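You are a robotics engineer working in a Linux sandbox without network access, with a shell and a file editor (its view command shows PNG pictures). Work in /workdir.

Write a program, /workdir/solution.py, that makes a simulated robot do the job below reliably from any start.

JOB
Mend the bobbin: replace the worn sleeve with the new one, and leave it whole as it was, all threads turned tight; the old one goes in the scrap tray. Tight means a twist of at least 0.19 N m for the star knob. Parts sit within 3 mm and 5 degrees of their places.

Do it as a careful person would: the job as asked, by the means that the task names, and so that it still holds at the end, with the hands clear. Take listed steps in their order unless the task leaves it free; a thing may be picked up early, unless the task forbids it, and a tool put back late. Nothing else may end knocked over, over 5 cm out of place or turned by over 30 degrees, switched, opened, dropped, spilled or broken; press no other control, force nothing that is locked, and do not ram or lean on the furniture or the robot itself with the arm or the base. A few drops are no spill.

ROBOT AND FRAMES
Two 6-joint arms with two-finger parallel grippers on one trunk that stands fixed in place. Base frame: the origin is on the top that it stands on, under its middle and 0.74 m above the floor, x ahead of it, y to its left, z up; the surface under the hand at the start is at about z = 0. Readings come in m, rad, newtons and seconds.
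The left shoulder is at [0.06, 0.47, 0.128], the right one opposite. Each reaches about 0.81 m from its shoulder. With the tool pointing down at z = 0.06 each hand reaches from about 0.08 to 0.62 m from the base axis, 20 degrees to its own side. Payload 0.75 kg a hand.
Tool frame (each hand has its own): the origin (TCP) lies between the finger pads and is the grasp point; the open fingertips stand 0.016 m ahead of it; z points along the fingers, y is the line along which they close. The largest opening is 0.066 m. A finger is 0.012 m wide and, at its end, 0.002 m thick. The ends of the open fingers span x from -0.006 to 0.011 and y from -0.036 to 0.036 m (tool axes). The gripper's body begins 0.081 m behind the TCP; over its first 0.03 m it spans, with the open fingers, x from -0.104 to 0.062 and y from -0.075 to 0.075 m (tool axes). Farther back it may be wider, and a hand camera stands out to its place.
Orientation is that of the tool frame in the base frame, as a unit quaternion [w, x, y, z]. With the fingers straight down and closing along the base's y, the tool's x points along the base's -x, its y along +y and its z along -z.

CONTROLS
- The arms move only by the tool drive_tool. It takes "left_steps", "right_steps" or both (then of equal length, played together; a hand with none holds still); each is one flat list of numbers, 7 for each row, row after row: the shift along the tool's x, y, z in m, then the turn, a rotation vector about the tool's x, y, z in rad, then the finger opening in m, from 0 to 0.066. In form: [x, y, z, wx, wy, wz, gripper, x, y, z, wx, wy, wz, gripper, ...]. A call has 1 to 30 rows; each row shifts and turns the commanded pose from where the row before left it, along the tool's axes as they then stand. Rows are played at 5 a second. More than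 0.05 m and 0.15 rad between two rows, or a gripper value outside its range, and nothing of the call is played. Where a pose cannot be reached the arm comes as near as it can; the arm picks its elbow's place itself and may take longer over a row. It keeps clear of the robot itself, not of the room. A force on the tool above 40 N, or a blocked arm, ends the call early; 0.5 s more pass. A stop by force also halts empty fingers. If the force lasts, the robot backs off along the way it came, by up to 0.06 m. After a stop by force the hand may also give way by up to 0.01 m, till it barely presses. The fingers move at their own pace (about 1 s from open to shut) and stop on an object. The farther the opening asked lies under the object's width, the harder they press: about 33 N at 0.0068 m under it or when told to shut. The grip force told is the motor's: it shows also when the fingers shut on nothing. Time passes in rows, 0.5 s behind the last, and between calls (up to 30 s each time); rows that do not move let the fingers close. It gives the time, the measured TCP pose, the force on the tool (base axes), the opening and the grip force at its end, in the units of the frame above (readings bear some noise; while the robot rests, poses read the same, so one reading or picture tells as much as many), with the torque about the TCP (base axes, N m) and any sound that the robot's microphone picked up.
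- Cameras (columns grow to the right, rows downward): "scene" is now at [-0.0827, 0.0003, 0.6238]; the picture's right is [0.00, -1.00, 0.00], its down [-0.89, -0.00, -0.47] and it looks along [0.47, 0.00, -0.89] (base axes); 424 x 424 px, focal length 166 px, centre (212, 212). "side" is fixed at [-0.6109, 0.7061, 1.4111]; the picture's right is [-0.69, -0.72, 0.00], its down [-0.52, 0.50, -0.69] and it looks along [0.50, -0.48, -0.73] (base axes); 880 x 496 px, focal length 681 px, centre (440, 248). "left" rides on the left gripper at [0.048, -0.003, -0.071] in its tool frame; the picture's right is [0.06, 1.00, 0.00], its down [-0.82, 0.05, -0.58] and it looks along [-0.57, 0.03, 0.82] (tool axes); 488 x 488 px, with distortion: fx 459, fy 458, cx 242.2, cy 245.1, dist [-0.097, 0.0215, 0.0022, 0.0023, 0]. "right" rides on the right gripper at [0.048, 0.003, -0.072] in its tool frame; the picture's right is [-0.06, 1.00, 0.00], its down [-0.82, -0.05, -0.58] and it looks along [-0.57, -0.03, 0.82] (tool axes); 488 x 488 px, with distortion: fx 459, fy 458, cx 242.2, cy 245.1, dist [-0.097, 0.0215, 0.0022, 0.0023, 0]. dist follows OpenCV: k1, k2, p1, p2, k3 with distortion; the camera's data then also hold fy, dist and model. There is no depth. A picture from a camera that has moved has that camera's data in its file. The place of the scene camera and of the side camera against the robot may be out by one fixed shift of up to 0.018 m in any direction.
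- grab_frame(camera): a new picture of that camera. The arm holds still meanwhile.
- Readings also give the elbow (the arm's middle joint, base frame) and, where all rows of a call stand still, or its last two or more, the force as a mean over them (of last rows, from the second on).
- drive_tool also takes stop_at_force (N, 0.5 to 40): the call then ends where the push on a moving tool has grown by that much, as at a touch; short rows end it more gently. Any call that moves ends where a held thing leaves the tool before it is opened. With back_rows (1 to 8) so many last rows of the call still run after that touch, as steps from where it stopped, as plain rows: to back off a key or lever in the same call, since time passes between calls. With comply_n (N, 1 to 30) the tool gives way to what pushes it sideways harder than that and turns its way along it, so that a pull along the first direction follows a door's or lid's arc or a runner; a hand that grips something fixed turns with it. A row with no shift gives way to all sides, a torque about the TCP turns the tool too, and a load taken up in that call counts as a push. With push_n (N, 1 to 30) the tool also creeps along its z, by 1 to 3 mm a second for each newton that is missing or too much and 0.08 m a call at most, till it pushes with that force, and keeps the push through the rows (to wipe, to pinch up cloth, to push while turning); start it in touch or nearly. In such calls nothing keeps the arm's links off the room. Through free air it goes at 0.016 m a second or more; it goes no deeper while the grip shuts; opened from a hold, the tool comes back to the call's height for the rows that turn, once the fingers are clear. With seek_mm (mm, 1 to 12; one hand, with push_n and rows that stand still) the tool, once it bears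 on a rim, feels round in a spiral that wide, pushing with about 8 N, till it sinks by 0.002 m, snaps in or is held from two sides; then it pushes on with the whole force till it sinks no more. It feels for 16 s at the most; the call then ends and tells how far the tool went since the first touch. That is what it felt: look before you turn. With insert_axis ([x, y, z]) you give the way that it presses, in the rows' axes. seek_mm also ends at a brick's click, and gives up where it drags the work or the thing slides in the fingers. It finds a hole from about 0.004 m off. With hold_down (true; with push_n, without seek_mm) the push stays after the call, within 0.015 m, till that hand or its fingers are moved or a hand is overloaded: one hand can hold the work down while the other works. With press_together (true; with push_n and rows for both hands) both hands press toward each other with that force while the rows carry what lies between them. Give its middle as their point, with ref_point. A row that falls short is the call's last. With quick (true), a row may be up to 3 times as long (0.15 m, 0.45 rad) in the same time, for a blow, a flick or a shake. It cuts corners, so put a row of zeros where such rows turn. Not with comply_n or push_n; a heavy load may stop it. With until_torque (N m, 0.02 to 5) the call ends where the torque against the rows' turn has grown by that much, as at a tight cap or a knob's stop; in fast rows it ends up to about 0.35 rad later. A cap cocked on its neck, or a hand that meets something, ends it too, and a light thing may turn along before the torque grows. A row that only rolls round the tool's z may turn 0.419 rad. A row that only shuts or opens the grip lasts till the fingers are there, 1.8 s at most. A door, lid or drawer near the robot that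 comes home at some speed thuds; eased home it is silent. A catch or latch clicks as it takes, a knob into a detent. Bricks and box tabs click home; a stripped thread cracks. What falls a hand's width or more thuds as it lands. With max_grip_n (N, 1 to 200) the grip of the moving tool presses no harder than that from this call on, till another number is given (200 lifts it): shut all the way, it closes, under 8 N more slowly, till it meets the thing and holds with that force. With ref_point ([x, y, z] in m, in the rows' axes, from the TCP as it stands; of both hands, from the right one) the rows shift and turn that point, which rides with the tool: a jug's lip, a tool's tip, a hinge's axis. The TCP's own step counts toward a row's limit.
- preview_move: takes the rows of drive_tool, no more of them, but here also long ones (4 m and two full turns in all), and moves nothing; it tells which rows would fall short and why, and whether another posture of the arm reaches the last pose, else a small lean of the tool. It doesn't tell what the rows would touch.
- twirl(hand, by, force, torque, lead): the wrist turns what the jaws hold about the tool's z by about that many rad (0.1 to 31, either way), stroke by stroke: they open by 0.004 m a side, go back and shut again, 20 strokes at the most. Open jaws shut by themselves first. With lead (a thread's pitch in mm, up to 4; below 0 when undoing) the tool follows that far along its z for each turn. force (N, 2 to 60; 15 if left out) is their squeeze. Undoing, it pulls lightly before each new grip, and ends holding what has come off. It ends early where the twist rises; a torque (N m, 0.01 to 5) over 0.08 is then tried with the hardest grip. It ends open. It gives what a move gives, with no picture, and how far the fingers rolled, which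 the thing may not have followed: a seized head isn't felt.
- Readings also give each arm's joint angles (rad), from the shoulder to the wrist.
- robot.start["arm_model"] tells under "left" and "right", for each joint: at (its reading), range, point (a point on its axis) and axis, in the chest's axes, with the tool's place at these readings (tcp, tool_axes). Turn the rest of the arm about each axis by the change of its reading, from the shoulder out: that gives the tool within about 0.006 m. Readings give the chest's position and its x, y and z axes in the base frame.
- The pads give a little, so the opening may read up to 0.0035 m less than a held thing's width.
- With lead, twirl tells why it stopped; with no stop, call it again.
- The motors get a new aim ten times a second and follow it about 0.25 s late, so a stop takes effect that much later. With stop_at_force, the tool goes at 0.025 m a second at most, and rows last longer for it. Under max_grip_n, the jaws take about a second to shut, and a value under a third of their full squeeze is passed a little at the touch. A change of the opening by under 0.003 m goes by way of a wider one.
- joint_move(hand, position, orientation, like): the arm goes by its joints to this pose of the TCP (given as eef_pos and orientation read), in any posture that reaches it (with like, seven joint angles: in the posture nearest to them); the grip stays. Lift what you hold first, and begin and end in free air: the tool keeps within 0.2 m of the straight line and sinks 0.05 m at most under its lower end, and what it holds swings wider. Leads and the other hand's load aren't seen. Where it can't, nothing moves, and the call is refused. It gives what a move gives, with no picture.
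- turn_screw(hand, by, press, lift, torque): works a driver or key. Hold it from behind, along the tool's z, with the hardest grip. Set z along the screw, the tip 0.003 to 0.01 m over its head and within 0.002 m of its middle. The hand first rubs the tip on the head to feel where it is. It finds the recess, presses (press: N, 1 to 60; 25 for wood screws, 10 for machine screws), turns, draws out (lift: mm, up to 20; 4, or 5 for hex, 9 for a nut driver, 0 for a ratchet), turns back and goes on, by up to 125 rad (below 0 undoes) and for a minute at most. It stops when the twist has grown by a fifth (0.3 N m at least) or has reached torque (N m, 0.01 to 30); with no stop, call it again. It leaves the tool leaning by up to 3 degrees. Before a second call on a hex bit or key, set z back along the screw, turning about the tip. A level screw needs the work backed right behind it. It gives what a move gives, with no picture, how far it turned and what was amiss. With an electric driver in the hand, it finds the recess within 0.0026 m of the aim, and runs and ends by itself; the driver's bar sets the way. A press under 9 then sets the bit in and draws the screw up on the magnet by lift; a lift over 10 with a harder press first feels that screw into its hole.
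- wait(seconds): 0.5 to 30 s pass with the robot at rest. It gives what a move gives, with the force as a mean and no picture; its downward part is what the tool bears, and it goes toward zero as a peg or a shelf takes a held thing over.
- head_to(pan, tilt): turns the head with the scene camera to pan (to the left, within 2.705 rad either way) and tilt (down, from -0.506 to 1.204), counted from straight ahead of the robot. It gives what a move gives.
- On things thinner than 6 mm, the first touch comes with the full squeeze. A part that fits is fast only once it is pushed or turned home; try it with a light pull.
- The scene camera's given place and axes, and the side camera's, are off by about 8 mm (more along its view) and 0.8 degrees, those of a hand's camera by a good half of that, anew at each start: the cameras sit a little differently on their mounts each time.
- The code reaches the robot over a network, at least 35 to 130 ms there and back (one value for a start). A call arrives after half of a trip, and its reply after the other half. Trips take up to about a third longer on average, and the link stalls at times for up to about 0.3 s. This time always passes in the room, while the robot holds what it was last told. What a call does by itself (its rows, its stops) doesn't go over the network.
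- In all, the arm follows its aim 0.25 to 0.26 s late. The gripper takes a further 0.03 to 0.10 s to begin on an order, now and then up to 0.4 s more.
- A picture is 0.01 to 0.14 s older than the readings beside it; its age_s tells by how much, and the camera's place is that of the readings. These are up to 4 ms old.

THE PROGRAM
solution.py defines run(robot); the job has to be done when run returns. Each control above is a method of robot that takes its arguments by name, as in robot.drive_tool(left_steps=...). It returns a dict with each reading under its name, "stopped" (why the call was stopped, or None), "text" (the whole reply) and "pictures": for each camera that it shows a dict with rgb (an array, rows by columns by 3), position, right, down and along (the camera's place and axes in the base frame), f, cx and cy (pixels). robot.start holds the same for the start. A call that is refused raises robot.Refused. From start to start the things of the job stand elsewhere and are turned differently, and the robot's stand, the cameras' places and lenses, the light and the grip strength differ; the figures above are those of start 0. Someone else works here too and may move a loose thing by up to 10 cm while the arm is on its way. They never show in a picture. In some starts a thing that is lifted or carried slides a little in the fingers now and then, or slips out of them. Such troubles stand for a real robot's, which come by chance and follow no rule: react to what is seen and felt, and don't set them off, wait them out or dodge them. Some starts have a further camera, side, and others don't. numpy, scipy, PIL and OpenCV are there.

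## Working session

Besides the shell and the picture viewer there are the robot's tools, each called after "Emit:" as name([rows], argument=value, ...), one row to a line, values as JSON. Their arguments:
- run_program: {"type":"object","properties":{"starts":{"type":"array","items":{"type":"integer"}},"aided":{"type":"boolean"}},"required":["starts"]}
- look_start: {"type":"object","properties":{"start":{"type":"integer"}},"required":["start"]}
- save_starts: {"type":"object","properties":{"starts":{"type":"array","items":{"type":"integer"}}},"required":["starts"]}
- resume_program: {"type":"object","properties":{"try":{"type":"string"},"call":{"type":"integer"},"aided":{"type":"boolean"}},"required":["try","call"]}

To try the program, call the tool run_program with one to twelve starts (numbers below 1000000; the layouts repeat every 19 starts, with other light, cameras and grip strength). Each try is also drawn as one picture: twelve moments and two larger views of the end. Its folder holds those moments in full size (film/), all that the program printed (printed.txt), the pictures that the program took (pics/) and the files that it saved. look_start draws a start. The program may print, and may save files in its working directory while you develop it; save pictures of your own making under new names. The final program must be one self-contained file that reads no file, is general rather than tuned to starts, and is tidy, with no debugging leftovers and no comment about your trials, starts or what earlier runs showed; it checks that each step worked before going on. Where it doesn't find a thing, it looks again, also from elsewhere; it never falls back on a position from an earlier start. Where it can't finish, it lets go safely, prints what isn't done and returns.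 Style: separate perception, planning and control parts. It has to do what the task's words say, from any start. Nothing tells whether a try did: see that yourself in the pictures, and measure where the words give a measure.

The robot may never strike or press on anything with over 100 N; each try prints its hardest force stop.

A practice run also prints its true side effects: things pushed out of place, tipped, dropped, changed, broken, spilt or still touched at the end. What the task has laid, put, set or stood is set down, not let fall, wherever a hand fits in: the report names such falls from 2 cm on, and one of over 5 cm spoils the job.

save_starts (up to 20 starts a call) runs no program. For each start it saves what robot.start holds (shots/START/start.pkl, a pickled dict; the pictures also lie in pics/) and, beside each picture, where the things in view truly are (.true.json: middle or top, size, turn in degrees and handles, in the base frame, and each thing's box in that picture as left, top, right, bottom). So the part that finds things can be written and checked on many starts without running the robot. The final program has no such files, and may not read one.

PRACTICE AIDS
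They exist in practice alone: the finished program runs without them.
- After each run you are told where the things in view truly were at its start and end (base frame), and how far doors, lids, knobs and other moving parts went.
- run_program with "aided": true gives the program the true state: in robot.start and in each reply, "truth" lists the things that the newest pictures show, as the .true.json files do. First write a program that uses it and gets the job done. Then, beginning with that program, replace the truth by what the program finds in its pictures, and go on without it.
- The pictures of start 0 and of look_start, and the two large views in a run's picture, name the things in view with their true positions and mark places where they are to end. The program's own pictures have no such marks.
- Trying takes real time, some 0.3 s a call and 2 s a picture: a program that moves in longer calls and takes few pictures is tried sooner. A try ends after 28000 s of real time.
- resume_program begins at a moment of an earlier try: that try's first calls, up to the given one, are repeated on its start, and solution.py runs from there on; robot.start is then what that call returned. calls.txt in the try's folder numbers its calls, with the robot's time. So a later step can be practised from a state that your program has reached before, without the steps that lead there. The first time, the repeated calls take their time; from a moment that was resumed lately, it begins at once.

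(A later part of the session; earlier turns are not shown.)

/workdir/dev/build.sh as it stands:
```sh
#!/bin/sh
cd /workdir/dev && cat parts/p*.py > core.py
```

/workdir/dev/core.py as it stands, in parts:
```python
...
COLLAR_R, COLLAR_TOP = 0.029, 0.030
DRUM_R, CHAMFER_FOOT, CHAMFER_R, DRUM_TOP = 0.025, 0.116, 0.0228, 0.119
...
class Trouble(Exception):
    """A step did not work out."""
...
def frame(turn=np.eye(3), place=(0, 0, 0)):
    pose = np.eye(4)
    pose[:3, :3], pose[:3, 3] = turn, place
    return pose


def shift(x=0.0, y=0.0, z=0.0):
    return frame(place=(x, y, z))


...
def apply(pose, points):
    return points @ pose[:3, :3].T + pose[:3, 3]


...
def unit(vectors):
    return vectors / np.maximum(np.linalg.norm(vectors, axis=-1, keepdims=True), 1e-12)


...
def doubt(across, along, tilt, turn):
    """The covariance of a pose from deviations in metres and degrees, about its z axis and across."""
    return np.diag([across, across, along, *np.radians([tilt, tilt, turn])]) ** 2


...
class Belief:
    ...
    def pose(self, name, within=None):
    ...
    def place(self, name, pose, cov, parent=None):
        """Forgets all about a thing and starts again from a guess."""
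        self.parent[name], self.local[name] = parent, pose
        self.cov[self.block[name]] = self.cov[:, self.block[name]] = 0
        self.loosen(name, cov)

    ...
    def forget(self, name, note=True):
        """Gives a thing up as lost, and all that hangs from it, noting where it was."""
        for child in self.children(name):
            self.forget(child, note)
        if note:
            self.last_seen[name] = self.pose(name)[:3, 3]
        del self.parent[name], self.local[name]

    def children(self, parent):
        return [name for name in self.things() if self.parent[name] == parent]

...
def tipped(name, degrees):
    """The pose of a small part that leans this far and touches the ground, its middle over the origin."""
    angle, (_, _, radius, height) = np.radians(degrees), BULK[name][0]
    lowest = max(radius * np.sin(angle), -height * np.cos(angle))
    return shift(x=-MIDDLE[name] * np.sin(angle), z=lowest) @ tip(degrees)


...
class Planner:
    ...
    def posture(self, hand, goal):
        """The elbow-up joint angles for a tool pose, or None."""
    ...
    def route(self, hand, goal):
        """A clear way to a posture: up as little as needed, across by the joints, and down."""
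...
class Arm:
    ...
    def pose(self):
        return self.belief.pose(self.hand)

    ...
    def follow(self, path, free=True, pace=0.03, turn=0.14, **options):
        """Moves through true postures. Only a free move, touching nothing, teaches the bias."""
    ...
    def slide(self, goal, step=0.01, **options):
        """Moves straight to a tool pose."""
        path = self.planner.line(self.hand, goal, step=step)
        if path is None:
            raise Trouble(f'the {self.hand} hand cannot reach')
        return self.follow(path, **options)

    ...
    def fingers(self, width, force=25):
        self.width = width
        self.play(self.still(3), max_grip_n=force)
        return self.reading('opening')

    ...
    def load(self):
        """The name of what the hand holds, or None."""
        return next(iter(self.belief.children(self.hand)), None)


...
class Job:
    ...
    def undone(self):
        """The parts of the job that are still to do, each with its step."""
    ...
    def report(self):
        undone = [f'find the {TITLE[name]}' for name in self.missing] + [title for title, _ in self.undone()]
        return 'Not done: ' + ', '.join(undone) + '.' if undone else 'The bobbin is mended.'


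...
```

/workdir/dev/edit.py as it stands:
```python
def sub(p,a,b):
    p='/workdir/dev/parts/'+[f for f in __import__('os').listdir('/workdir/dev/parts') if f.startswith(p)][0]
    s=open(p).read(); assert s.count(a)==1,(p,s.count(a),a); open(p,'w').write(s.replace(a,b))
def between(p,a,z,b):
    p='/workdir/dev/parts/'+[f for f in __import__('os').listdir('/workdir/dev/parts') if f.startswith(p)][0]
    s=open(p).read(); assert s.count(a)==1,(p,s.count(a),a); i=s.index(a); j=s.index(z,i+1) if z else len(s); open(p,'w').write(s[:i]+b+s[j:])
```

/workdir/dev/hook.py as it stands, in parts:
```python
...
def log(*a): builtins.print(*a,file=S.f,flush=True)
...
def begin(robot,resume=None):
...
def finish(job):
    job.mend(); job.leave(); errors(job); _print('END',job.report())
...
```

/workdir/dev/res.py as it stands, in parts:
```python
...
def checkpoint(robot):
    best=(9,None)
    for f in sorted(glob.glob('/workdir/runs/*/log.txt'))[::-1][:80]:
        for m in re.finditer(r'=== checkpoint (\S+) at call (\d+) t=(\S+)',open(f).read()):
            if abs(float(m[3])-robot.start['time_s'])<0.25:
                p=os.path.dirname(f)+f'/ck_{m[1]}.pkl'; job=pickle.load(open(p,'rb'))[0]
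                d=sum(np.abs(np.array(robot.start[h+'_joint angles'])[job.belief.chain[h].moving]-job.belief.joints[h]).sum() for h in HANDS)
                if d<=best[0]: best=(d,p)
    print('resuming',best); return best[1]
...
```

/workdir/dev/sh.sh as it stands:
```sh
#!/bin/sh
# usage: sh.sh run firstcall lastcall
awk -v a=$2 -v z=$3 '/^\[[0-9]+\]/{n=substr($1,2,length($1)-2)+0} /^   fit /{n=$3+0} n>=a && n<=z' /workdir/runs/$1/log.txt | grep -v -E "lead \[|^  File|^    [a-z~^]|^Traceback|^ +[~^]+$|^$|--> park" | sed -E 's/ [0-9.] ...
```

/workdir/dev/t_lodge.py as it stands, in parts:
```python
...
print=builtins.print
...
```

Emit:
resume_program(try="059_start71", call=218, aided=true)

```text
start 71: the program ran to its end; ended at 776 s after 162 calls; force stops 0; side effects: none; picture: runs/061_start71/film.png
truly, at the start (base frame, m): new sleeve middle [0.066, -0.152, 0.044], turned 100.0 degrees; star knob middle [0.215, -0.13, 0.135], turned -90.0 degrees; worn sleeve middle [0.215, -0.13, 0.074], turned -90.0 degrees; drum scrap top [0.215, 0.1, 0.004], turned -87.0 degrees; leaflet middle [0.421, -0.419, 0.133], turned -85.0 degrees; leaflet middle [0.459, 0.78, 0.133], turned -90.0 degrees; bobbin stand middle [0.215, -0.13, 0.067], turned -90.0 degrees
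truly, at the end (base frame, m): new sleeve middle [0.215, -0.129, 0.074], turned 31.0 degrees; star knob middle [0.215, -0.129, 0.135], turned -71.0 degrees; worn sleeve middle [0.213, 0.105, 0.048], turned -30.0 degrees; drum scrap top [0.215, 0.1, 0.004], turned -87.0 degrees; leaflet middle [0.421, -0.419, 0.133], turned -85.0 degrees; leaflet middle [0.459, 0.78, 0.133], turned -90.0 degrees
resuming (np.float64(0.009398559741542507), '/workdir/runs/059_start71/ck_09_put_the_star_knob_back.pkl')
[call 380 t=775.8] END The bobbin is mended.
```

Emit:
resume_program(try="059_start66", call=236, aided=true)

```text
start 66: the program crashed; ended at 500 s after 0 calls; force stops 0; side effects: drum sleeve old was dropped, not set down; picture: runs/062_start66/film.png
truly, at the start (base frame, m): new sleeve middle [0.305, -0.172, 0.044], turned 135.0 degrees; star knob middle [0.165, -0.08, 0.135], turned -90.0 degrees; worn sleeve middle [0.165, -0.08, 0.074], turned -90.0 degrees; drum scrap top [0.165, 0.15, 0.004], turned -87.0 degrees; leaflet middle [0.445, -0.468, 0.133], turned -79.0 degrees; bobbin stand middle [0.165, -0.08, 0.067], turned -90.0 degrees; leaflet middle [0.409, 0.83, 0.133], turned -90.0 degrees
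truly, at the end (base frame, m): new sleeve middle [0.165, -0.081, 0.074], turned 44.0 degrees; star knob middle [0.165, -0.081, 0.144], turned 41.0 degrees; worn sleeve middle [0.16, 0.175, 0.032], turned -172.0 degrees; drum scrap top [0.165, 0.15, 0.004], turned -87.0 degrees; bobbin stand middle [0.165, -0.081, 0.067], turned -90.0 degrees; scrap tray middle [0.165, 0.15, 0.018], turned -87.0 degrees
Traceback (most recent call last):
  File "solution.py", line 13, in run
    job=begin(robot,checkpoint(robot))
                    ~~~~~~~~~~^^^^^^^
  File "solution.py", line 8, in checkpoint
    p=os.path.dirname(f)+f'/ck_{m[1]}.pkl'; job=pickle.load(open(p,'rb'))[0]
                                                            ~~~~^^^^^^^^
FileNotFoundError: [Errno 2] No such file or directory: '/workdir/runs/036_start46/ck_05_fit_the_new_sleeve.pkl'
```

```bash
cd /workdir; python3 - <<'E'
s=open('/workdir/dev/res.py').read()
s=s.replace("[::-1][:80]","[::-1][:45]").replace("if abs(float(m[3])-robot.start['time_s'])<0.25:","if abs(float(m[3])-robot.start['time_s'])<0.25 and os.path.exists(os.path.dirname(f)+f'/ck_{m[1]}.pkl'):")
open('/workdir/dev/res.py','w').write(s)
E
cat dev/res.py; cp dev/res.py solution.py; grep "checkpoint 08" runs/059_start66/log.txt; sed -n 236p runs/059_start66/calls.txt;  sh dev/sh.sh 060_start70 253 290 170 | grep -v "^ fit\|joint_move\|checkpoint\|=== end\|core.Trouble" | cut -c1-180 | sed -n 1,42p
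```

```text
import sys,glob,re; sys.path.insert(0,'/workdir/dev')
from fault import *
def checkpoint(robot):
    best=(9,None)
    for f in sorted(glob.glob('/workdir/runs/*/log.txt'))[::-1][:45]:
        for m in re.finditer(r'=== checkpoint (\S+) at call (\d+) t=(\S+)',open(f).read()):
            if abs(float(m[3])-robot.start['time_s'])<0.25 and os.path.exists(os.path.dirname(f)+f'/ck_{m[1]}.pkl'):
                p=os.path.dirname(f)+f'/ck_{m[1]}.pkl'; job=pickle.load(open(p,'rb'))[0]
                d=sum(np.abs(np.array(robot.start[h+'_joint angles'])[job.belief.chain[h].moving]-job.belief.joints[h]).sum() for h in HANDS)
                if d<=best[0]: best=(d,p)
    print('resuming',best); return best[1]
def run(robot):
    job=begin(robot,checkpoint(robot))
    job.planner.dead_ends=getattr(job.planner,'dead_ends',{h:[] for h in HANDS})
    job.worn_set_down=getattr(job,'worn_set_down',any('set_down' in l and 'left' in l or 'set_down' in l for l in [] ) or ('worn' in job.belief.local and job.scrapped() and not lying(job.belief.pose('worn'))))
    finish(job)
=== checkpoint 08_tighten_the_star_knob at call 236 t=500.3
236 500.4 s grab_frame
[253] t=545.9 left rows 3 sum [0. 0. 0.] roll 0.00 g 0.0489 {'max_grip_n': 25} -> [0.1311, 0.2032, 0.1786] j7 0.52 F [0.5, -0.1, 1.6] T [0.12, 0.0, -0.04] op 0.0489 0.0 
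--> take left knob [-0.011 -0.005 0.016]
--> travel [0.098 0.211 0.105]
[254] t=552.5 left rows 30 sum [ 20. -35.3 60.7] roll -0.53 g 0.0489 -> [0.0993, 0.1999, 0.1082] j7 1.613 F [-1.6, -6.2, 0.9] T [0.23, 0.03, 0.15] op 0.0489 0.1 
[255] t=553.8 left rows 4 sum [0. 0. 0.] roll 0.00 g 0.0489 -> [0.0992, 0.1998, 0.1081] j7 1.613 F [-1.2, -4.9, 0.7] T [0.2, -0.04, 0.11] op 0.0489 0.1 
 knob: [0.1324 0.2241 0.0262] tilt 105.13 yaw 88 | true [0.138, 0.228, 0.027] tilt 106 yaw -14.0
[257] t=556.7 left rows 6 sum [ 5.2 -0.5 35.4] roll 0.01 g 0.0489 -> [0.1087, 0.2023, 0.0779] j7 1.66 F [-0.6, -0.9, 3.0] T [0.22, -0.01, 0.16] op 0.0489 0.1 
 knob: [0.1322 0.2243 0.0263] tilt 105.21 yaw 86 | true [0.138, 0.228, 0.027] tilt 106 yaw -14.0
[259] t=558.9 left rows 3 sum [0.5 1.1 7.8] roll 0.00 g 0.0489 -> [0.1117, 0.2055, 0.072] j7 1.669 F [-1.3, -1.3, 2.6] T [0.2, 0.0, 0.15] op 0.0489 0.0 
[260] t=560.1 left rows 3 sum [-1.1 -4.5 -1.4] roll -0.01 g 0.0489 -> [0.1133, 0.204, 0.0702] j7 1.663 F [1.1, 4.3, 0.1] T [0.13, -0.13, 0.01] op 0.0489 0.1 
[261] t=561.2 left rows 3 sum [-0.6 0.7 -6. ] roll -0.01 g 0.0489 -> [0.1111, 0.2048, 0.0723] j7 1.676 F [-0.4, -3.6, -2.7] T [0.17, 0.02, 0.11] op 0.0489 0.1 
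[262] t=562.4 left rows 3 sum [ 1. -1.3 6.4] roll 0.02 g 0.0489 -> [0.1112, 0.2036, 0.0703] j7 1.67 F [-1.0, 3.1, 1.8] T [0.19, -0.01, 0.14] op 0.0489 0.1 
[263] t=564.2 left rows 6 sum [ 3.3 5.6 37.9] roll 0.01 g 0.0489 -> [0.1289, 0.2055, 0.0418] j7 1.703 F [2.0, -1.9, 13.6] T [-0.12, 0.19, 0.23] op 0.0486 0.0 
[264] t=565.3 left rows 3 sum [6.6 1.7 1.7] roll 0.02 g 0.0489 -> [0.1292, 0.2054, 0.0408] j7 1.705 F [3.1, -2.5, 18.7] T [-0.33, 0.28, 0.22] op 0.0483 0.1 
[265] t=566.5 left rows 3 sum [5. 3.4 1.1] roll 0.02 g 0.0489 -> [0.1291, 0.2057, 0.0406] j7 1.705 F [6.4, -8.4, 19.4] T [-0.78, 0.48, 0.19] op 0.0486 0.0 
[266] t=567.6 left rows 3 sum [4.7 2. 1. ] roll 0.02 g 0.0489 -> [0.1198, 0.2169, 0.0309] j7 1.658 F [1.4, -0.1, 5.9] T [-0.42, 0.26, 0.02] op 0.0492 0.0 
!!! Could not stand the star knob up this time: the left hand does not get where it should
--> recover 
[267] t=569.0 left rows 3 sum [0. 0. 0.] roll 0.00 g 0.066 {'max_grip_n': 25} -> [0.1209, 0.2188, 0.0323] j7 1.656 F [1.2, 1.2, 13.3] T [-0.54, 0.58, 0.1] op 0.0647 0.0 
[268] t=573.5 left rows 20 sum [ -71.6 46.9 -156.1] roll -0.04 g 0.066 -> [0.1226, 0.2233, 0.1993] j7 1.379 F [0.5, -1.1, -3.1] T [-0.24, 0.05, -0.08] op 0.0661 0.1 
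[270] t=575.4 right rows 3 sum [0. 0. 0.] roll 0.00 g 0.066 {'max_grip_n': 25} -> [0.2534, -0.4733, 0.3298] j7 -0.014 F [0.1, -1.0, 0.4] T [0.02, 0.0, -0.01] op 0.0658 0.
STEP 02_stand_the_star_knob_up call 271
--> stand_up knob
[272] t=579.8 left rows 3 sum [0. 0. 0.] roll 0.00 g 0.0489 {'max_grip_n': 25} -> [0.1221, 0.2234, 0.2016] j7 1.379 F [0.4, -0.6, -2.5] T [-0.03, 0.05, -0.03] op 0.049 0.
--> take left knob [-0.011 -0.005 0.016]
--> travel [0.098 0.21 0.105]
[273] t=583.2 left rows 14 sum [ 51. -53.7 75.3] roll -0.04 g 0.0489 -> [0.0997, 0.1976, 0.1085] j7 1.625 F [0.3, -0.5, 3.0] T [0.21, -0.18, 0.07] op 0.049 0.0 
 knob: [0.1167 0.2271 0.0264] tilt 105.28 yaw 83 | true [0.122, 0.231, 0.027] tilt 106 yaw -17.0
[275] t=586.0 left rows 6 sum [20.5 0.9 23.7] roll 0.05 g 0.0489 -> [0.0931, 0.2067, 0.079] j7 1.655 F [-0.4, -0.5, 2.8] T [0.24, -0.02, 0.13] op 0.049 0.1 
 knob: [0.1165 0.227 0.0263] tilt 105.31 yaw 78 | true [0.122, 0.231, 0.027] tilt 106 yaw -17.0
[277] t=588.3 left rows 3 sum [ 1.9 -0.1 8.3] roll 0.01 g 0.0489 -> [0.0935, 0.2069, 0.0705] j7 1.691 F [-0.9, -0.9, 3.3] T [0.23, -0.05, 0.14] op 0.049 0.1 
[278] t=589.5 left rows 3 sum [-3.3 2. -3.1] roll -0.01 g 0.0489 -> [0.0952, 0.2082, 0.0706] j7 1.684 F [-0.6, -6.0, -1.9] T [0.03, -0.15, -0.03] op 0.049 0.1 
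[279] t=591.2 left rows 6 sum [ 4.1 1.5 39.9] roll 0.01 g 0.0489 -> [0.1081, 0.2123, 0.0394] j7 1.709 F [-0.1, -1.8, 4.1] T [0.19, -0.02, 0.13] op 0.0487 0.0 
 knob: [0.1165 0.2266 0.0266] tilt 105.40 yaw 77 | true [0.122, 0.231, 0.027] tilt 106 yaw -17.0
[281] t=594.0 left rows 3 sum [0. 0. 0.] roll 0.00 g 0.0 {'max_grip_n': 25} -> [0.1092, 0.2123, 0.0382] j7 1.703 F [-0.2, 1.7, 3.3] T [-0.15, 0.04, -0.02] op 0.0316 22.9 
 knob: [0.1165 0.2266 0.0269] tilt 105.44 yaw 75 | in left: [-0.3 16.5 11.8] ax [-0.001 -1. 0.002] | true [0.122, 0.23, 0.027] tilt 106 yaw -17.0
[283] t=596.9 left rows 6 sum [-17.4 4.5 -31.8] roll -0.02 g 0.0 -> [0.1136, 0.2127, 0.0665] j7 1.634 F [-0.5, 0.2, -8.0] T [-0.17, 0.03, -0.13] op 0.0316 22.7 
 knob: [0.1195 0.2266 0.0549] tilt 105.55 yaw 76 | in left: [-0.1 16.5 11.6] ax [-0.002 -1. 0.004] | true [0.125, 0.23, 0.055] tilt 106 yaw -17.0
--> travel [0.341 0.194 0.083]
[285] t=605.3 left rows 30 sum [-251.2 -6.9 -6.9] roll -0.43 g 0.0 -> [0.3319, 0.1842, 0.139] j7 1.11 F [-5.0, 6.9, -3.2] T [-0.12, -0.19, -0.05] op 0.0316 22.8 
[286] t=607.3 left rows 7 sum [ -8.6 -12.5 60.9] roll -0.01 g 0.0 -> [0.3461, 0.1848, 0.0817] j7 1.122 F [0.6, -0.2, 2.9] T [0.13, 0.21, 0.05] op 0.0316 22.9 
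--> touch_down left [0.338 0.213 0.026]
```

Emit:
resume_program(try="059_start66", call=236, aided=true)

```text
start 66: the program crashed; ended at 729 s after 114 calls; force stops 0; side effects: none; picture: runs/063_start66/film.png
truly, at the start (base frame, m): new sleeve middle [0.305, -0.172, 0.044], turned 135.0 degrees; star knob middle [0.165, -0.08, 0.135], turned -90.0 degrees; worn sleeve middle [0.165, -0.08, 0.074], turned -90.0 degrees; drum scrap top [0.165, 0.15, 0.004], turned -87.0 degrees; leaflet middle [0.445, -0.468, 0.133], turned -79.0 degrees; bobbin stand middle [0.165, -0.08, 0.067], turned -90.0 degrees; leaflet middle [0.409, 0.83, 0.133], turned -90.0 degrees
truly, at the end (base frame, m): new sleeve middle [0.165, -0.08, 0.074], turned 43.0 degrees; star knob middle [0.165, -0.08, 0.135], turned 39.0 degrees; worn sleeve middle [0.295, -0.157, 0.044], turned -129.0 degrees; drum scrap top [0.165, 0.15, 0.004], turned -87.0 degrees; bobbin stand middle [0.165, -0.08, 0.067], turned -90.0 degrees; leaflet middle [0.445, -0.468, 0.133], turned -79.0 degrees; scrap tray middle [0.165, 0.15, 0.018], turned -87.0 degrees
resuming (np.float64(0.04014552985831088), '/workdir/runs/059_start66/ck_08_tighten_the_star_knob.pkl')
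Traceback (most recent call last):
  File "solution.py", line 16, in run
    finish(job)
    ~~~~~~^^^^^
  File "/workdir/dev/hook.py", line 132, in finish
    job.mend(); job.leave(); errors(job); _print('END',job.report())
    ~~~~~~~~^^
  File "/workdir/dev/core.py", line 2002, in mend
    if not self.undone() or self.missing - {'worn'} or max(failed.values(), default=0) > 8:
           ~~~~~~~~~~~^^
  File "/workdir/dev/hook.py", line 101, in undone
    for title,step in _undone(self):
                      ~~~~~~~^^^^^^
  File "/workdir/dev/core.py", line 1976, in undone
    ('stand the worn sleeve in the tray', self.retrieve_worn, self.scrapped() and not self.worn_set_down)]
                                                              ~~~~~~~~~~~~~^^
  File "/workdir/dev/core.py", line 1922, in scrapped
    if self.belief.parent['worn'] is not None or 'tray' not in self.belief.local:
       ~~~~~~~~~~~~~~~~~~^^^^^^^^
KeyError: 'worn'
```

```bash
cd /workdir; export OMP_NUM_THREADS=1 OPENBLAS_NUM_THREADS=1; python3 - <<'E'
import sys; sys.path.insert(0,'dev')
from edit import *
sub('p6',"if self.belief.parent['worn'] is not None or 'tray' not in self.belief.local:","if not {'worn', 'tray'} <= set(self.belief.children(None)):")
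E
bash dev/build.sh; awk 'length>120' dev/core.py; sed -n 70,100p dev/parts/p2_belief.py; cat > dev/t_fuzz.py <<'E'
import sys,glob,copy; sys.path.insert(0,'/workdir/dev')
from t_lodge import *
import itertools
raw=open(glob.glob('runs/059_start66/ck_03*')[0],'rb').read(); job=pickle.loads(raw)[0]; b0=pickle.dumps((job.belief.parent,job.belief.local))
T=job.belief.pose('tray'); D=doubt(1e-3,1e-3,1,1); seen=Counter()
states=['lost','stand','high','hand','table','lying','tray','traylying']
for st,tr,k,w,n,flag in itertools.product((1,0),(1,0),states,states,states,(False,True)):
    b=job.belief; b.parent,b.local=pickle.loads(b0); job.worn_set_down=job.tight=flag
    for name,s in (('knob',k),('worn',w),('new',n)):
        b.forget(name,False)
        if s=='stand': b.place(name,shift(z=DRUM_TOP if name=='knob' else COLLAR_TOP),D,'stand')
        if s=='high': b.place(name,shift(z=0.128 if name=='knob' else 0.08),D,'stand')
        if s=='hand': b.place(name,np.eye(4),D,'left')
        if s in('table','lying'): b.place(name,shift(.3,0)@tipped(name,90*(s=='lying')),D)
        if s.startswith('tray'): b.place(name,T@shift(z=.004)@tipped(name,90*(s!='tray')),D)
    if not st: b.forget('stand')
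    if not tr: b.forget('tray')
    u=job.undone(); job.report(); seen[u[0][0] if u else 'done']+=1
print(dict(seen))
E
python3 dev/t_fuzz.py; cp dev/res.py solution.py; grep "checkpoint" runs/063_start66/log.txt; tail -1 runs/063_start66/calls.txt
```

```text
        """The doubt about a held thing, which may slide between the pads or swing about them."""
        change = adjoint(inv(self.local[name]))
        return change @ self.GRIP_PLAY @ change.T

    def place(self, name, pose, cov, parent=None):
        """Forgets all about a thing and starts again from a guess."""
        self.parent[name], self.local[name] = parent, pose
        self.cov[self.block[name]] = self.cov[:, self.block[name]] = 0
        self.loosen(name, cov)

    def attach(self, name, parent, cov):
        """From now on the thing moves with the parent."""
        change = np.eye(len(self.cov))
        change[self.block[name]] = self.sway(name, parent)
        self.local[name], self.parent[name] = self.pose(name, parent), parent
        self.cov = change @ self.cov @ change.T
        self.loosen(name, cov)

    def forget(self, name, note=True):
        """Gives a thing up as lost, and all that hangs from it, noting where it was."""
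        for child in self.children(name):
            self.forget(child, note)
        if note:
            self.last_seen[name] = self.pose(name)[:3, 3]
        del self.parent[name], self.local[name]

    def children(self, parent):
        return [name for name in self.things() if self.parent[name] == parent]

    def things(self):
        return [name for name in DRAWINGS if name in self.local]
{'find the star knob': 128, 'find the worn sleeve': 112, 'find the new sleeve': 98, 'scrap the worn sleeve': 104, 'unscrew the star knob': 168, 'stand the worn sleeve up': 34, 'tighten the star knob': 4, 'done': 4, 'put the star knob aside': 84, 'put the star knob back': 12, 'stand the new sleeve up': 48, 'fit the new sleeve': 32, 'stand the star knob up': 196, 'find the scrap tray': 1024, 'find the bobbin stand': 2048}
=== checkpoint 01_tighten_the_star_knob at call 236 t=0
=== checkpoint 02_stand_the_worn_sleeve_in_the_tray at call 323 t=664.0
350 728.8 s drive_tool
```

```bash
cd /workdir; cat > dev/rnd4.py <<'E'
import sys; sys.path.insert(0,'/workdir/dev')
from fault import *
import zlib, hook
hook.KEEP=False
def run(robot):
    rng=np.random.default_rng(zlib.crc32(robot.start['pictures']['scene']['rgb'].tobytes()))
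    state={'step':None}; pending={'put_knob_aside','scrap_worn','fit_new','place_knob'}
    def wrap(n):
        fn=getattr(Job,n)
        def w(self):
            state['step']=n
            try: return fn(self)
            finally: state['step']=None
        w.__name__=n; setattr(Job,n,w)
    for n in list(pending): wrap(n)
    _travel=Arm.travel
    def travel(self,goal):
        name=self.load()
        if name and state['step'] in pending:
            pending.discard(state['step']); part=rng.uniform(0.02,1); tilt=rng.uniform(0,20)
            path=self.planner.route(self.hand,self.planner.posture(self.hand,goal))
            self.follow(path[:max(1,int(len(path)*part))])
            mid=apply(self.belief.pose(name),UP*MIDDLE[name])
            try: self.slide(shift(*mid)@frame(rot(np.radians(tilt)*unit(np.r_[rng.normal(size=2),0])))@shift(*-mid)@self.pose())
            except Trouble: pass
            log('#### DROP',name,mid)
            self.fingers(WIDE_OPEN); self.fingers(0,7)
            raise Trouble(f'forced drop at {mid.round(2)}')
        return _travel(self,goal)
    Arm.travel=travel
    job=begin(robot); job.tight=True
    finish(job)
E
cp dev/rnd4.py solution.py; cp -r dev/parts dev/parts_v9a
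```

```text
(no output)
```

Emit:
run_program(starts=[76,77,78,79,80,81,82,83], aided=true)

```text
start 76: the program ran to its end; ended at 2662 s after 1008 calls; force stops 0; side effects: none; picture: runs/064_start76/film.png
truly, at the start (base frame, m): new sleeve middle [0.248, -0.271, 0.044], turned -35.0 degrees; star knob middle [0.215, -0.03, 0.135], turned -90.0 degrees; worn sleeve middle [0.215, -0.03, 0.074], turned -90.0 degrees; drum scrap top [0.215, 0.2, 0.004], turned -87.0 degrees; bobbin stand middle [0.215, -0.03, 0.067], turned -90.0 degrees; scrap tray middle [0.215, 0.2, 0.018], turned -87.0 degrees; leaflet middle [0.548, -0.406, 0.133], turned -87.0 degrees
truly, at the end (base frame, m): new sleeve middle [0.248, -0.271, 0.044], turned -35.0 degrees; star knob middle [0.075, 0.121, 0.023], turned -145.0 degrees; worn sleeve middle [0.215, -0.03, 0.074], turned -89.0 degrees; drum scrap top [0.215, 0.21, 0.004], turned -87.0 degrees; leaflet middle [0.548, -0.406, 0.133], turned -87.0 degrees; scrap tray middle [0.215, 0.21, 0.018], turned -87.0 degrees
[call 107 t=246.1] Could not put the star knob aside this time: forced drop at [ 0.22 -0.03  0.19]
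[call 1008 t=2661.4] END Not done: stand the star knob up, scrap the worn sleeve, fit the new sleeve, put the star knob back.

start 77: the program ran to its end; ended at 1408 s after 504 calls; force stops 0; side effects: none; picture: runs/064_start77/film.png
truly, at the start (base frame, m): new sleeve middle [0.103, -0.019, 0.044], turned -13.0 degrees; star knob middle [0.265, 0.02, 0.135], turned -90.0 degrees; worn sleeve middle [0.265, 0.02, 0.074], turned -90.0 degrees; drum scrap top [0.265, 0.25, 0.004], turned -87.0 degrees; bobbin stand middle [0.265, 0.02, 0.067], turned -90.0 degrees; scrap tray middle [0.265, 0.25, 0.018], turned -87.0 degrees; leaflet middle [0.371, -0.333, 0.133], turned -90.0 degrees
truly, at the end (base frame, m): new sleeve middle [0.266, 0.019, 0.074], turned -170.0 degrees; star knob middle [0.266, 0.019, 0.144], turned 69.0 degrees; worn sleeve middle [0.269, 0.258, 0.048], turned 159.0 degrees; drum scrap top [0.265, 0.25, 0.004], turned -87.0 degrees; leaflet middle [0.371, -0.333, 0.133], turned -90.0 degrees; scrap tray middle [0.265, 0.25, 0.018], turned -87.0 degrees
[call 90 t=220.4] Could not put the star knob aside this time: forced drop at [0.2  0.04 0.17]
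[call 156 t=398.2] Could not scrap the worn sleeve this time: forced drop at [0.26 0.02 0.23]
[call 261 t=804.1] Could not scrap the worn sleeve this time: the worn sleeve is not where it was
[call 324 t=975.7] Could not fit the new sleeve this time: forced drop at [ 0.16 -0.1   0.14]
[call 444 t=1276.1] Could not put the star knob back this time: forced drop at [0.13 0.1  0.09]
[call 504 t=1407.9] END The bobbin is mended.

start 78: the program ran to its end; ended at 1262 s after 505 calls; force stops 0; side effects: drum sleeve old was dropped, not set down; picture: runs/064_start78/film.png
truly, at the start (base frame, m): new sleeve middle [0.162, -0.132, 0.044], turned -165.0 degrees; star knob middle [0.265, -0.03, 0.135], turned -90.0 degrees; worn sleeve middle [0.265, -0.03, 0.074], turned -90.0 degrees; drum scrap top [0.265, 0.2, 0.004], turned -87.0 degrees; bobbin stand middle [0.265, -0.03, 0.067], turned -90.0 degrees; scrap tray middle [0.265, 0.2, 0.018], turned -87.0 degrees; leaflet middle [0.414, -0.406, 0.133], turned -81.0 degrees
truly, at the end (base frame, m): new sleeve middle [0.265, -0.029, 0.074], turned 23.0 degrees; star knob middle [0.265, -0.029, 0.144], turned -50.0 degrees; worn sleeve middle [0.267, 0.208, 0.048], turned -88.0 degrees; drum scrap top [0.265, 0.2, 0.004], turned -87.0 degrees; leaflet middle [0.414, -0.406, 0.133], turned -81.0 degrees; scrap tray middle [0.265, 0.2, 0.018], turned -87.0 degrees
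[call 101 t=244.9] Could not put the star knob aside this time: forced drop at [ 0.41 -0.08  0.15]
[call 156 t=399.7] Could not scrap the worn sleeve this time: forced drop at [0.28 0.19 0.23]
[call 174 t=451.9] Could not fit the new sleeve this time: the new sleeve is not where it was
[call 201 t=524.0] Could not fit the new sleeve this time: forced drop at [ 0.17 -0.25  0.11]
[call 322 t=803.7] Could not put the star knob back this time: forced drop at [0.38 0.09 0.12]
[call 505 t=1261.8] END The bobbin is mended.

start 79: the program ran to its end; ended at 1356 s after 539 calls; force stops 0; side effects: none; picture: runs/064_start79/film.png
truly, at the start (base frame, m): new sleeve middle [0.2, -0.256, 0.044], turned 153.0 degrees; star knob middle [0.165, -0.08, 0.135], turned -90.0 degrees; worn sleeve middle [0.165, -0.08, 0.074], turned -90.0 degrees; drum scrap top [0.165, 0.15, 0.004], turned -87.0 degrees; leaflet middle [0.431, -0.399, 0.133], turned -88.0 degrees; bobbin stand middle [0.165, -0.08, 0.067], turned -90.0 degrees; leaflet middle [0.409, 0.83, 0.133], turned -90.0 degrees
truly, at the end (base frame, m): new sleeve middle [0.164, -0.08, 0.074], turned -77.0 degrees; star knob middle [0.165, -0.081, 0.144], turned -170.0 degrees; worn sleeve middle [0.17, 0.154, 0.048], turned -130.0 degrees; drum scrap top [0.165, 0.15, 0.004], turned -87.0 degrees; leaflet middle [0.431, -0.399, 0.133], turned -88.0 degrees
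[call 99 t=229.1] Could not put the star knob aside this time: forced drop at [ 0.07 -0.19  0.15]
[call 243 t=648.2] Could not scrap the worn sleeve this time: forced drop at [0.17 0.15 0.12]
[call 273 t=726.5] Could not fit the new sleeve this time: forced drop at [ 0.18 -0.29  0.13]
[call 384 t=987.2] Could not put the star knob back this time: forced drop at [ 0.05 -0.25  0.09]
[call 462 t=1207.7] Could not put the star knob back this time: the right hand was stopped: stopped in row 9 (right hand): the held thing left the tool; the commanded pose is now the measured one
[call 539 t=1356.2] END The bobbin is mended.

start 80: the program ran to its end; ended at 1455 s after 590 calls; force stops 0; side effects: none; picture: runs/064_start80/film.png
truly, at the start (base frame, m): new sleeve middle [0.11, -0.242, 0.044], turned 4.0 degrees; star knob middle [0.165, -0.08, 0.135], turned -90.0 degrees; worn sleeve middle [0.165, -0.08, 0.074], turned -90.0 degrees; drum scrap top [0.165, 0.15, 0.004], turned -87.0 degrees; leaflet middle [0.462, -0.403, 0.133], turned -90.0 degrees; bobbin stand middle [0.165, -0.08, 0.067], turned -90.0 degrees; leaflet middle [0.409, 0.83, 0.133], turned -90.0 degrees
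truly, at the end (base frame, m): new sleeve middle [0.165, -0.08, 0.074], turned -44.0 degrees; star knob middle [0.165, -0.08, 0.144], turned -40.0 degrees; worn sleeve middle [0.165, 0.157, 0.048], turned 117.0 degrees; drum scrap top [0.165, 0.151, 0.004], turned -87.0 degrees; leaflet middle [0.462, -0.403, 0.133], turned -90.0 degrees
[call 107 t=241.7] Could not put the star knob aside this time: forced drop at [ 0.27 -0.07  0.21]
[call 132 t=297.4] Could not stand the star knob up this time: the left hand was stopped: stopped in row 6 (left hand): the held thing left the tool; the commanded pose is now the measured one
[call 241 t=586.3] Could not scrap the worn sleeve this time: forced drop at [ 0.17 -0.07  0.23]
[call 369 t=939.9] Could not fit the new sleeve this time: forced drop at [ 0.11 -0.26  0.13]
[call 481 t=1173.2] Could not put the star knob back this time: forced drop at [ 0.25 -0.18  0.1 ]
[call 590 t=1455.2] END The bobbin is mended.

start 81: the program ran to its end; ended at 911 s after 360 calls; force stops 0; side effects: drum knob is still touched; drum sleeve old was dropped, not set down; drum knob was dropped, not set down; picture: runs/064_start81/film.png
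truly, at the start (base frame, m): new sleeve middle [0.14, -0.119, 0.044], turned -136.0 degrees; star knob middle [0.215, 0.07, 0.135], turned -90.0 degrees; worn sleeve middle [0.215, 0.07, 0.074], turned -90.0 degrees; drum scrap top [0.215, 0.3, 0.004], turned -87.0 degrees; bobbin stand middle [0.215, 0.07, 0.067], turned -90.0 degrees; scrap tray middle [0.215, 0.3, 0.018], turned -87.0 degrees; leaflet middle [0.35, -0.312, 0.133], turned -85.0 degrees
truly, at the end (base frame, m): new sleeve middle [0.215, 0.07, 0.074], turned 170.0 degrees; star knob middle [0.246, 0.467, 0.314], turned -10.0 degrees; worn sleeve middle [0.195, 0.344, 0.047], turned -30.0 degrees; drum scrap top [0.215, 0.3, 0.004], turned -87.0 degrees; leaflet middle [0.35, -0.312, 0.133], turned -85.0 degrees; scrap tray middle [0.215, 0.3, 0.018], turned -87.0 degrees
[call 95 t=229.6] Could not put the star knob aside this time: forced drop at [0.08 0.14 0.14]
[call 163 t=406.7] Could not scrap the worn sleeve this time: forced drop at [0.22 0.3  0.19]
[call 192 t=489.1] Could not fit the new sleeve this time: forced drop at [ 0.15 -0.08  0.2 ]
[call 308 t=780.6] Could not put the star knob back this time: forced drop at [0.2  0.13 0.18]
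[call 331 t=845.4] Could not stand the star knob up this time: the left hand has no clear way
[call 334 t=850.5] Could not put the star knob back this time: there is no room for the star knob
[call 337 t=856.0] Could not put the star knob back this time: there is no room for the star knob
[call 340 t=862.9] Could not put the star knob back this time: there is no room for the star knob
[call 343 t=868.5] Could not put the star knob back this time: there is no room for the star knob
[call 346 t=874.0] Could not put the star knob back this time: there is no room for the star knob
[call 349 t=880.9] Could not put the star knob back this time: there is no room for the star knob
[call 352 t=886.3] Could not put the star knob back this time: there is no room for the star knob
[call 355 t=891.5] Could not put the star knob back this time: there is no room for the star knob
[call 360 t=911.0] END Not done: put the star knob back, stand the worn sleeve in the tray.

start 82: the program ran to its end; ended at 577 s after 220 calls; force stops 0; side effects: drum sleeve old is still touched; picture: runs/064_start82/film.png
truly, at the start (base frame, m): new sleeve middle [0.218, -0.195, 0.044], turned 130.0 degrees; star knob middle [0.215, -0.03, 0.135], turned -90.0 degrees; worn sleeve middle [0.215, -0.03, 0.074], turned -90.0 degrees; drum scrap top [0.215, 0.2, 0.004], turned -87.0 degrees; bobbin stand middle [0.215, -0.03, 0.067], turned -90.0 degrees; scrap tray middle [0.215, 0.2, 0.018], turned -87.0 degrees; leaflet middle [0.421, -0.427, 0.133], turned -84.0 degrees
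truly, at the end (base frame, m): new sleeve middle [0.218, -0.195, 0.044], turned 130.0 degrees; star knob middle [0.011, -0.189, 0.016], turned 6.0 degrees; worn sleeve middle [0.271, 0.468, 0.322], turned 105.0 degrees; drum scrap top [0.215, 0.2, 0.004], turned -87.0 degrees; leaflet middle [0.421, -0.427, 0.133], turned -84.0 degrees; scrap tray middle [0.215, 0.2, 0.018], turned -87.0 degrees
[call 97 t=229.2] Could not put the star knob aside this time: forced drop at [ 0.14 -0.07  0.21]
[call 149 t=374.2] Could not scrap the worn sleeve this time: forced drop at [ 0.21 -0.03  0.2 ]
[call 190 t=508.1] Could not stand the worn sleeve up this time: the left hand has no clear way
[call 193 t=513.5] Could not scrap the worn sleeve this time: there is no room for the worn sleeve
[call 196 t=518.5] Could not scrap the worn sleeve this time: there is no room for the worn sleeve
[call 199 t=525.2] Could not scrap the worn sleeve this time: there is no room for the worn sleeve
[call 202 t=530.6] Could not scrap the worn sleeve this time: there is no room for the worn sleeve
[call 205 t=535.9] Could not scrap the worn sleeve this time: there is no room for the worn sleeve
[call 208 t=542.9] Could not scrap the worn sleeve this time: there is no room for the worn sleeve
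[call 211 t=548.2] Could not scrap the worn sleeve this time: there is no room for the worn sleeve
[call 214 t=553.5] Could not scrap the worn sleeve this time: there is no room for the worn sleeve
[call 220 t=576.8] END Not done: scrap the worn sleeve, fit the new sleeve, put the star knob back.

start 83: the program ran to its end; ended at 787 s after 357 calls; force stops 0; side effects: drum sleeve old was dropped, not set down; picture: runs/064_start83/film.png
truly, at the start (base frame, m): new sleeve middle [0.109, -0.294, 0.044], turned -17.0 degrees; star knob middle [0.165, -0.08, 0.135], turned -90.0 degrees; worn sleeve middle [0.165, -0.08, 0.074], turned -90.0 degrees; drum scrap top [0.165, 0.15, 0.004], turned -87.0 degrees; leaflet middle [0.482, -0.392, 0.133], turned -84.0 degrees; leaflet middle [0.409, 0.83, 0.133], turned -90.0 degrees
truly, at the end (base frame, m): new sleeve middle [0.165, -0.079, 0.074], turned -88.0 degrees; star knob middle [0.165, -0.079, 0.144], turned -39.0 degrees; worn sleeve middle [0.172, 0.155, 0.048], turned -140.0 degrees; drum scrap top [0.165, 0.15, 0.004], turned -87.0 degrees; leaflet middle [0.482, -0.392, 0.133], turned -84.0 degrees
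[call 99 t=221.6] Could not put the star knob aside this time: forced drop at [ 0.29 -0.08  0.21]
[call 170 t=410.8] Could not scrap the worn sleeve this time: forced drop at [0.17 0.15 0.24]
[call 199 t=483.4] Could not fit the new sleeve this time: forced drop at [ 0.11 -0.3   0.09]
[call 281 t=640.4] Could not put the star knob back this time: forced drop at [0.35 0.11 0.07]
[call 357 t=787.0] END The bobbin is mended.
```

```bash
cd /workdir; cp runs/054_start135/solution.py solution.py; for s in 78 79 83; do echo $s $(grep "STEP" runs/064_start$s/log.txt | awk '{print $2}' | cut -c4-14 | tr '\n' ' '); done; echo; grep -E "^--> take|^--> touch_down|^      knob:.*true" runs/064_start76/log.txt | awk '/take|touch_down/{if(p)print p; print; p=""; next}{p=$0}' | sed -E 's/ +/ /g' | cut -c1-130 | sed -n 1,36p
```

```text
78 survey_the_ unscrew_the put_the_sta find_the_st scrap_the_w find_the_wo fit_the_new find_the_ne fit_the_new find_the_ne stand_the_n find_the_ne fit_the_new put_the_sta find_the_st stand_the_s find_the_st stand_the_s find_the_st put_the_sta stand_the_w find_the_wo scrap_the_w
79 survey_the_ unscrew_the put_the_sta find_the_st stand_the_s find_the_st stand_the_s find_the_st stand_the_s find_the_st scrap_the_w find_the_wo fit_the_new find_the_ne stand_the_n find_the_ne fit_the_new put_the_sta find_the_st stand_the_s find_the_st stand_the_s find_the_st put_the_sta find_the_st put_the_sta stand_the_w
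83 survey_the_ unscrew_the put_the_sta find_the_st stand_the_s find_the_st scrap_the_w find_the_wo fit_the_new find_the_ne fit_the_new put_the_sta find_the_st put_the_sta stand_the_w

 knob: [0.2298 0.1005 0.0132] tilt 179.63 yaw -180 | true [0.227, 0.098, 0.016] tilt 180 yaw -68.0
--> take left knob [-0. 0.002 -0. ]
 knob: [0.228 0.0949 0.0413] tilt 178.76 yaw 175 | in left: [-0. 0.2 0.3] ax [0.574 0.003 0.819] | true [0.228, 0.098, 0.044] tilt
--> touch_down left [0.053 0.128 0.026]
 knob: [0.0711 0.1191 0.0158] tilt 104.69 yaw 148 | true [0.072, 0.122, 0.023] tilt 105 yaw -145.0
--> take left knob [-0.002 0. -0. ]
 knob: [0.0693 0.1189 0.0466] tilt 104.88 yaw 148 | in left: [-1.6 -0.1 1.1] ax [ 0.571 -0.027 0.82 ] | true [0.073, 0.122, 0.05] 
--> touch_down left [0.053 0.128 0.026]
 knob: [0.067 0.1176 0.0155] tilt 105.35 yaw 150 | true [0.07, 0.12, 0.023] tilt 105 yaw -145.0
--> take left knob [-0.002 -0. -0. ]
 knob: [0.068 0.1189 0.0451] tilt 105.18 yaw 146 | in left: [-0.3 -0.1 1.1] ax [ 0.573 -0.033 0.819] | true [0.072, 0.122, 0.049] 
--> touch_down left [0.053 0.128 0.026]
 knob: [0.0674 0.1192 0.0161] tilt 105.44 yaw 151 | true [0.071, 0.123, 0.023] tilt 105 yaw -145.0
--> take left knob [-0.002 -0. -0. ]
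 knob: [0.068 0.1204 0.0464] tilt 105.23 yaw 149 | in left: [-2.2 0.1 0.3] ax [ 0.574 -0.01 0.819] | true [0.072, 0.123, 0.051] ti
--> touch_down left [0.053 0.128 0.026]
 knob: [0.0668 0.1171 0.0149] tilt 105.49 yaw 149 | true [0.07, 0.12, 0.023] tilt 105 yaw -145.0
--> take left knob [-0.002 0. -0. ]
 knob: [0.0664 0.1185 0.0431] tilt 105.66 yaw 150 | in left: [-2.2 0.1 1. ] ax [ 0.569 -0.012 0.822] | true [0.07, 0.121, 0.048] t
--> touch_down left [0.053 0.128 0.026]
 knob: [0.0676 0.1188 0.0152] tilt 105.54 yaw 149 | true [0.072, 0.122, 0.023] tilt 105 yaw -145.0
--> take left knob [-0.002 0. -0. ]
 knob: [0.0688 0.1213 0.045 ] tilt 105.39 yaw 150 | in left: [-1.4 0.2 0.6] ax [ 0.572 -0.004 0.82 ] | true [0.073, 0.124, 0.05] t
--> touch_down left [0.053 0.128 0.026]
 knob: [0.0674 0.1194 0.0152] tilt 105.53 yaw 148 | true [0.071, 0.122, 0.023] tilt 105 yaw -145.0
--> take left knob [-0.002 0. -0. ]
 knob: [0.0671 0.121 0.0447] tilt 105.47 yaw 151 | in left: [-1.5 0.2 0.5] ax [ 0.576 -0.016 0.818] | true [0.071, 0.124, 0.05] ti
--> touch_down left [0.053 0.128 0.026]
 knob: [0.0667 0.1167 0.0152] tilt 105.55 yaw 149 | true [0.071, 0.12, 0.023] tilt 105 yaw -145.0
--> take left knob [-0.002 0. -0. ]
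 knob: [0.0681 0.1193 0.0432] tilt 105.69 yaw 148 | in left: [-0.3 0. 1. ] ax [ 0.571 -0.03 0.82 ] | true [0.072, 0.122, 0.048] ti
--> touch_down left [0.053 0.128 0.026]
 knob: [0.067 0.1195 0.0147] tilt 105.66 yaw 148 | true [0.071, 0.122, 0.023] tilt 105 yaw -145.0
--> take left knob [-0.002 0. -0. ]
 knob: [0.0682 0.121 0.0453] tilt 105.58 yaw 150 | in left: [-1.3 0.6 1.5] ax [0.574 0.018 0.819] | true [0.073, 0.124, 0.051] til
--> touch_down left [0.053 0.128 0.026]
```

```bash
cd /workdir; sh dev/sh.sh 064_start81 316 332 150 | grep -v "^ fit\|joint_move\|checkpoint\|=== end\|core.Trouble" | cut -c1-150 | tail -16; sh dev/sh.sh 064_start82 176 191 150 | grep -v "^ fit\|joint_move\|checkpoint\|=== end\|core.Trouble" | cut -c1-150 | tail -16; grep STEP runs/064_start8[12]/log.txt | grep stand_the
```

```text
[320] t=827.5 left rows 30 sum [-18.3 47.7 21.3] roll 1.90 g 0.066 -> [0.2633, 0.1494, 0.131] j7 -1.162 F [7.8, -6.6, -0.2] T [0.2, 0.11, -0.11] op 0.
[321] t=830.9 left rows 14 sum [21.5 11.7 6.3] roll 0.68 g 0.066 -> [0.2761, 0.1596, 0.1127] j7 -1.953 F [6.4, -5.2, -0.3] T [0.13, 0.12, -0.18] op 0.
 knob: [0.2456 0.1274 0.0319] tilt 179.65 yaw -164 | true [0.241, 0.129, 0.032] tilt 180 yaw -132.0
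[323] t=834.9 left rows 10 sum [ 1.3 -8.8 32.4] roll -0.23 g 0.066 -> [0.2581, 0.154, 0.0861] j7 -1.817 F [7.3, -5.2, -2.1] T [0.09, 0.12, -0.21] op 0
 knob: [0.2453 0.1269 0.0319] tilt 179.70 yaw -162 | true [0.241, 0.129, 0.032] tilt 180 yaw -132.0
[325] t=837.5 left rows 4 sum [-0.7 -0.5 9.5] roll -0.03 g 0.066 -> [0.2534, 0.1494, 0.0794] j7 -1.796 F [5.6, -4.1, -2.4] T [0.08, 0.08, -0.18] op 0.
[326] t=839.3 left rows 6 sum [ 5.2 0.7 41.4] roll -0.01 g 0.066 -> [0.2442, 0.1315, 0.0496] j7 -1.833 F [2.1, 1.0, 3.2] T [0.09, 0.15, -0.2] op 0.065
 knob: [0.2452 0.1267 0.032 ] tilt 179.78 yaw -163 | true [0.241, 0.129, 0.032] tilt 180 yaw -132.0
[328] t=842.2 left rows 3 sum [0. 0. 0.] roll 0.00 g 0.0 {'max_grip_n': 25} -> [0.2439, 0.1313, 0.0493] j7 -1.834 F [-0.3, 0.4, 4.9] T [0.15, 0.01, -0
 knob: [0.246 0.1263 0.0321] tilt 179.76 yaw -162 | in left: [-2.7 -0.3 1.5] ax [ 0.577 -0.004 0.817] | true [0.242, 0.128, 0.032] tilt 180 yaw -132.0
[330] t=845.4 left rows 6 sum [-23.4 1.1 -31.1] roll 0.02 g 0.0 -> [0.243, 0.1324, 0.0765] j7 -1.754 F [0.0, -0.5, -7.4] T [-0.11, -0.13, 0.21] op 0.0
 knob: [0.2439 0.1254 0.0589] tilt 168.75 yaw -163 | in left: [-1.3 -0.2 1.5] ax [ 0.409 -0.003 0.913] | true [0.24, 0.127, 0.059] tilt 169 yaw -132.0
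--> travel [0.349 0.128 0.078]
!!! Could not stand the star knob up this time: the left hand has no clear way
--> recover 
 knob: [0.244 0.1253 0.0595] tilt 168.74 yaw -163 | in left: [-1.3 -0.2 1.5] ax [ 0.409 -0.003 0.913] | true [0.24, 0.127, 0.059] tilt 169 yaw -132.0
 worn: [ 0.2968 -0.0298 0.0364] tilt 75.94 yaw -175 | true [0.298, -0.028, 0.037] tilt 104 yaw -83.0
[180] t=495.6 left rows 5 sum [-5.6 4.5 19.6] roll 0.01 g 0.066 -> [0.3612, 0.001, 0.0759] j7 -2.354 F [16.8, -14.8, -2.3] T [-0.02, 0.2, -0.17] op 0.
[181] t=496.8 left rows 3 sum [-4.9 2.8 -3.3] roll 0.01 g 0.066 -> [0.3599, 0.0004, 0.0825] j7 -2.354 F [16.3, -14.0, -2.4] T [0.03, 0.2, -0.18] op 0.
 worn: [ 0.2969 -0.0299 0.0364] tilt 75.93 yaw -175 | true [0.298, -0.028, 0.037] tilt 104 yaw -83.0
[183] t=499.0 left rows 3 sum [ 7. -4. 14.6] roll -0.02 g 0.066 -> [0.3563, -0.0031, 0.0764] j7 -2.365 F [6.5, -6.5, 0.1] T [0.22, 0.06, -0.21] op 0.0
[184] t=500.8 left rows 6 sum [ 3.2 -1.1 36.6] roll -0.01 g 0.066 -> [0.3345, -0.0197, 0.0588] j7 -2.391 F [2.0, -1.6, 3.4] T [0.14, 0.09, -0.24] op 0
[185] t=502.0 left rows 3 sum [ 7.1 -4.6 2.4] roll -0.02 g 0.066 -> [0.3342, -0.0188, 0.0493] j7 -2.389 F [-5.0, 4.3, 2.6] T [-0.08, 0.12, -0.04] op 0
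 worn: [ 0.2968 -0.0298 0.0365] tilt 75.81 yaw -175 | true [0.298, -0.028, 0.037] tilt 104 yaw -83.0
[187] t=505.2 left rows 3 sum [0. 0. 0.] roll 0.00 g 0.0 {'max_grip_n': 7} -> [0.3345, -0.0187, 0.0484] j7 -2.386 F [1.7, -2.2, 3.1] T [0.12, -0.03, -
 worn: [ 0.2965 -0.0293 0.0363] tilt 75.78 yaw -175 | in left: [13.1 -0.2 -6.6] ax [-0.88 0.016 0.476] | true [0.298, -0.028, 0.037] tilt 104 yaw -82.
[189] t=508.1 left rows 6 sum [-28. 16.1 -26.4] roll 0.02 g 0.0 -> [0.3339, -0.0175, 0.07] j7 -2.335 F [1.0, -1.0, -5.3] T [-0.17, -0.06, 0.22] op 0.0
 worn: [ 0.2961 -0.029 0.0582] tilt 75.14 yaw -178 | in left: [13. -0.2 -6.5] ax [-0.879 0.017 0.476] | true [0.297, -0.027, 0.059] tilt 105 yaw -82.0
--> travel [0.087 0.095 0.123]
!!! Could not stand the worn sleeve up this time: the left hand has no clear way
--> recover 
 worn: [ 0.2966 -0.0291 0.0591] tilt 75.25 yaw -177 | in left: [13. -0.2 -6.5] ax [-0.879 0.017 0.476] | true [0.298, -0.028, 0.06] tilt 104 yaw -82.0
runs/064_start81/log.txt:STEP 05_stand_the_star_knob_up call 108
runs/064_start81/log.txt:STEP 11_stand_the_new_sleeve_up call 205
runs/064_start81/log.txt:STEP 16_stand_the_star_knob_up call 319
runs/064_start82/log.txt:STEP 07_stand_the_worn_sleeve_up call 172
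```

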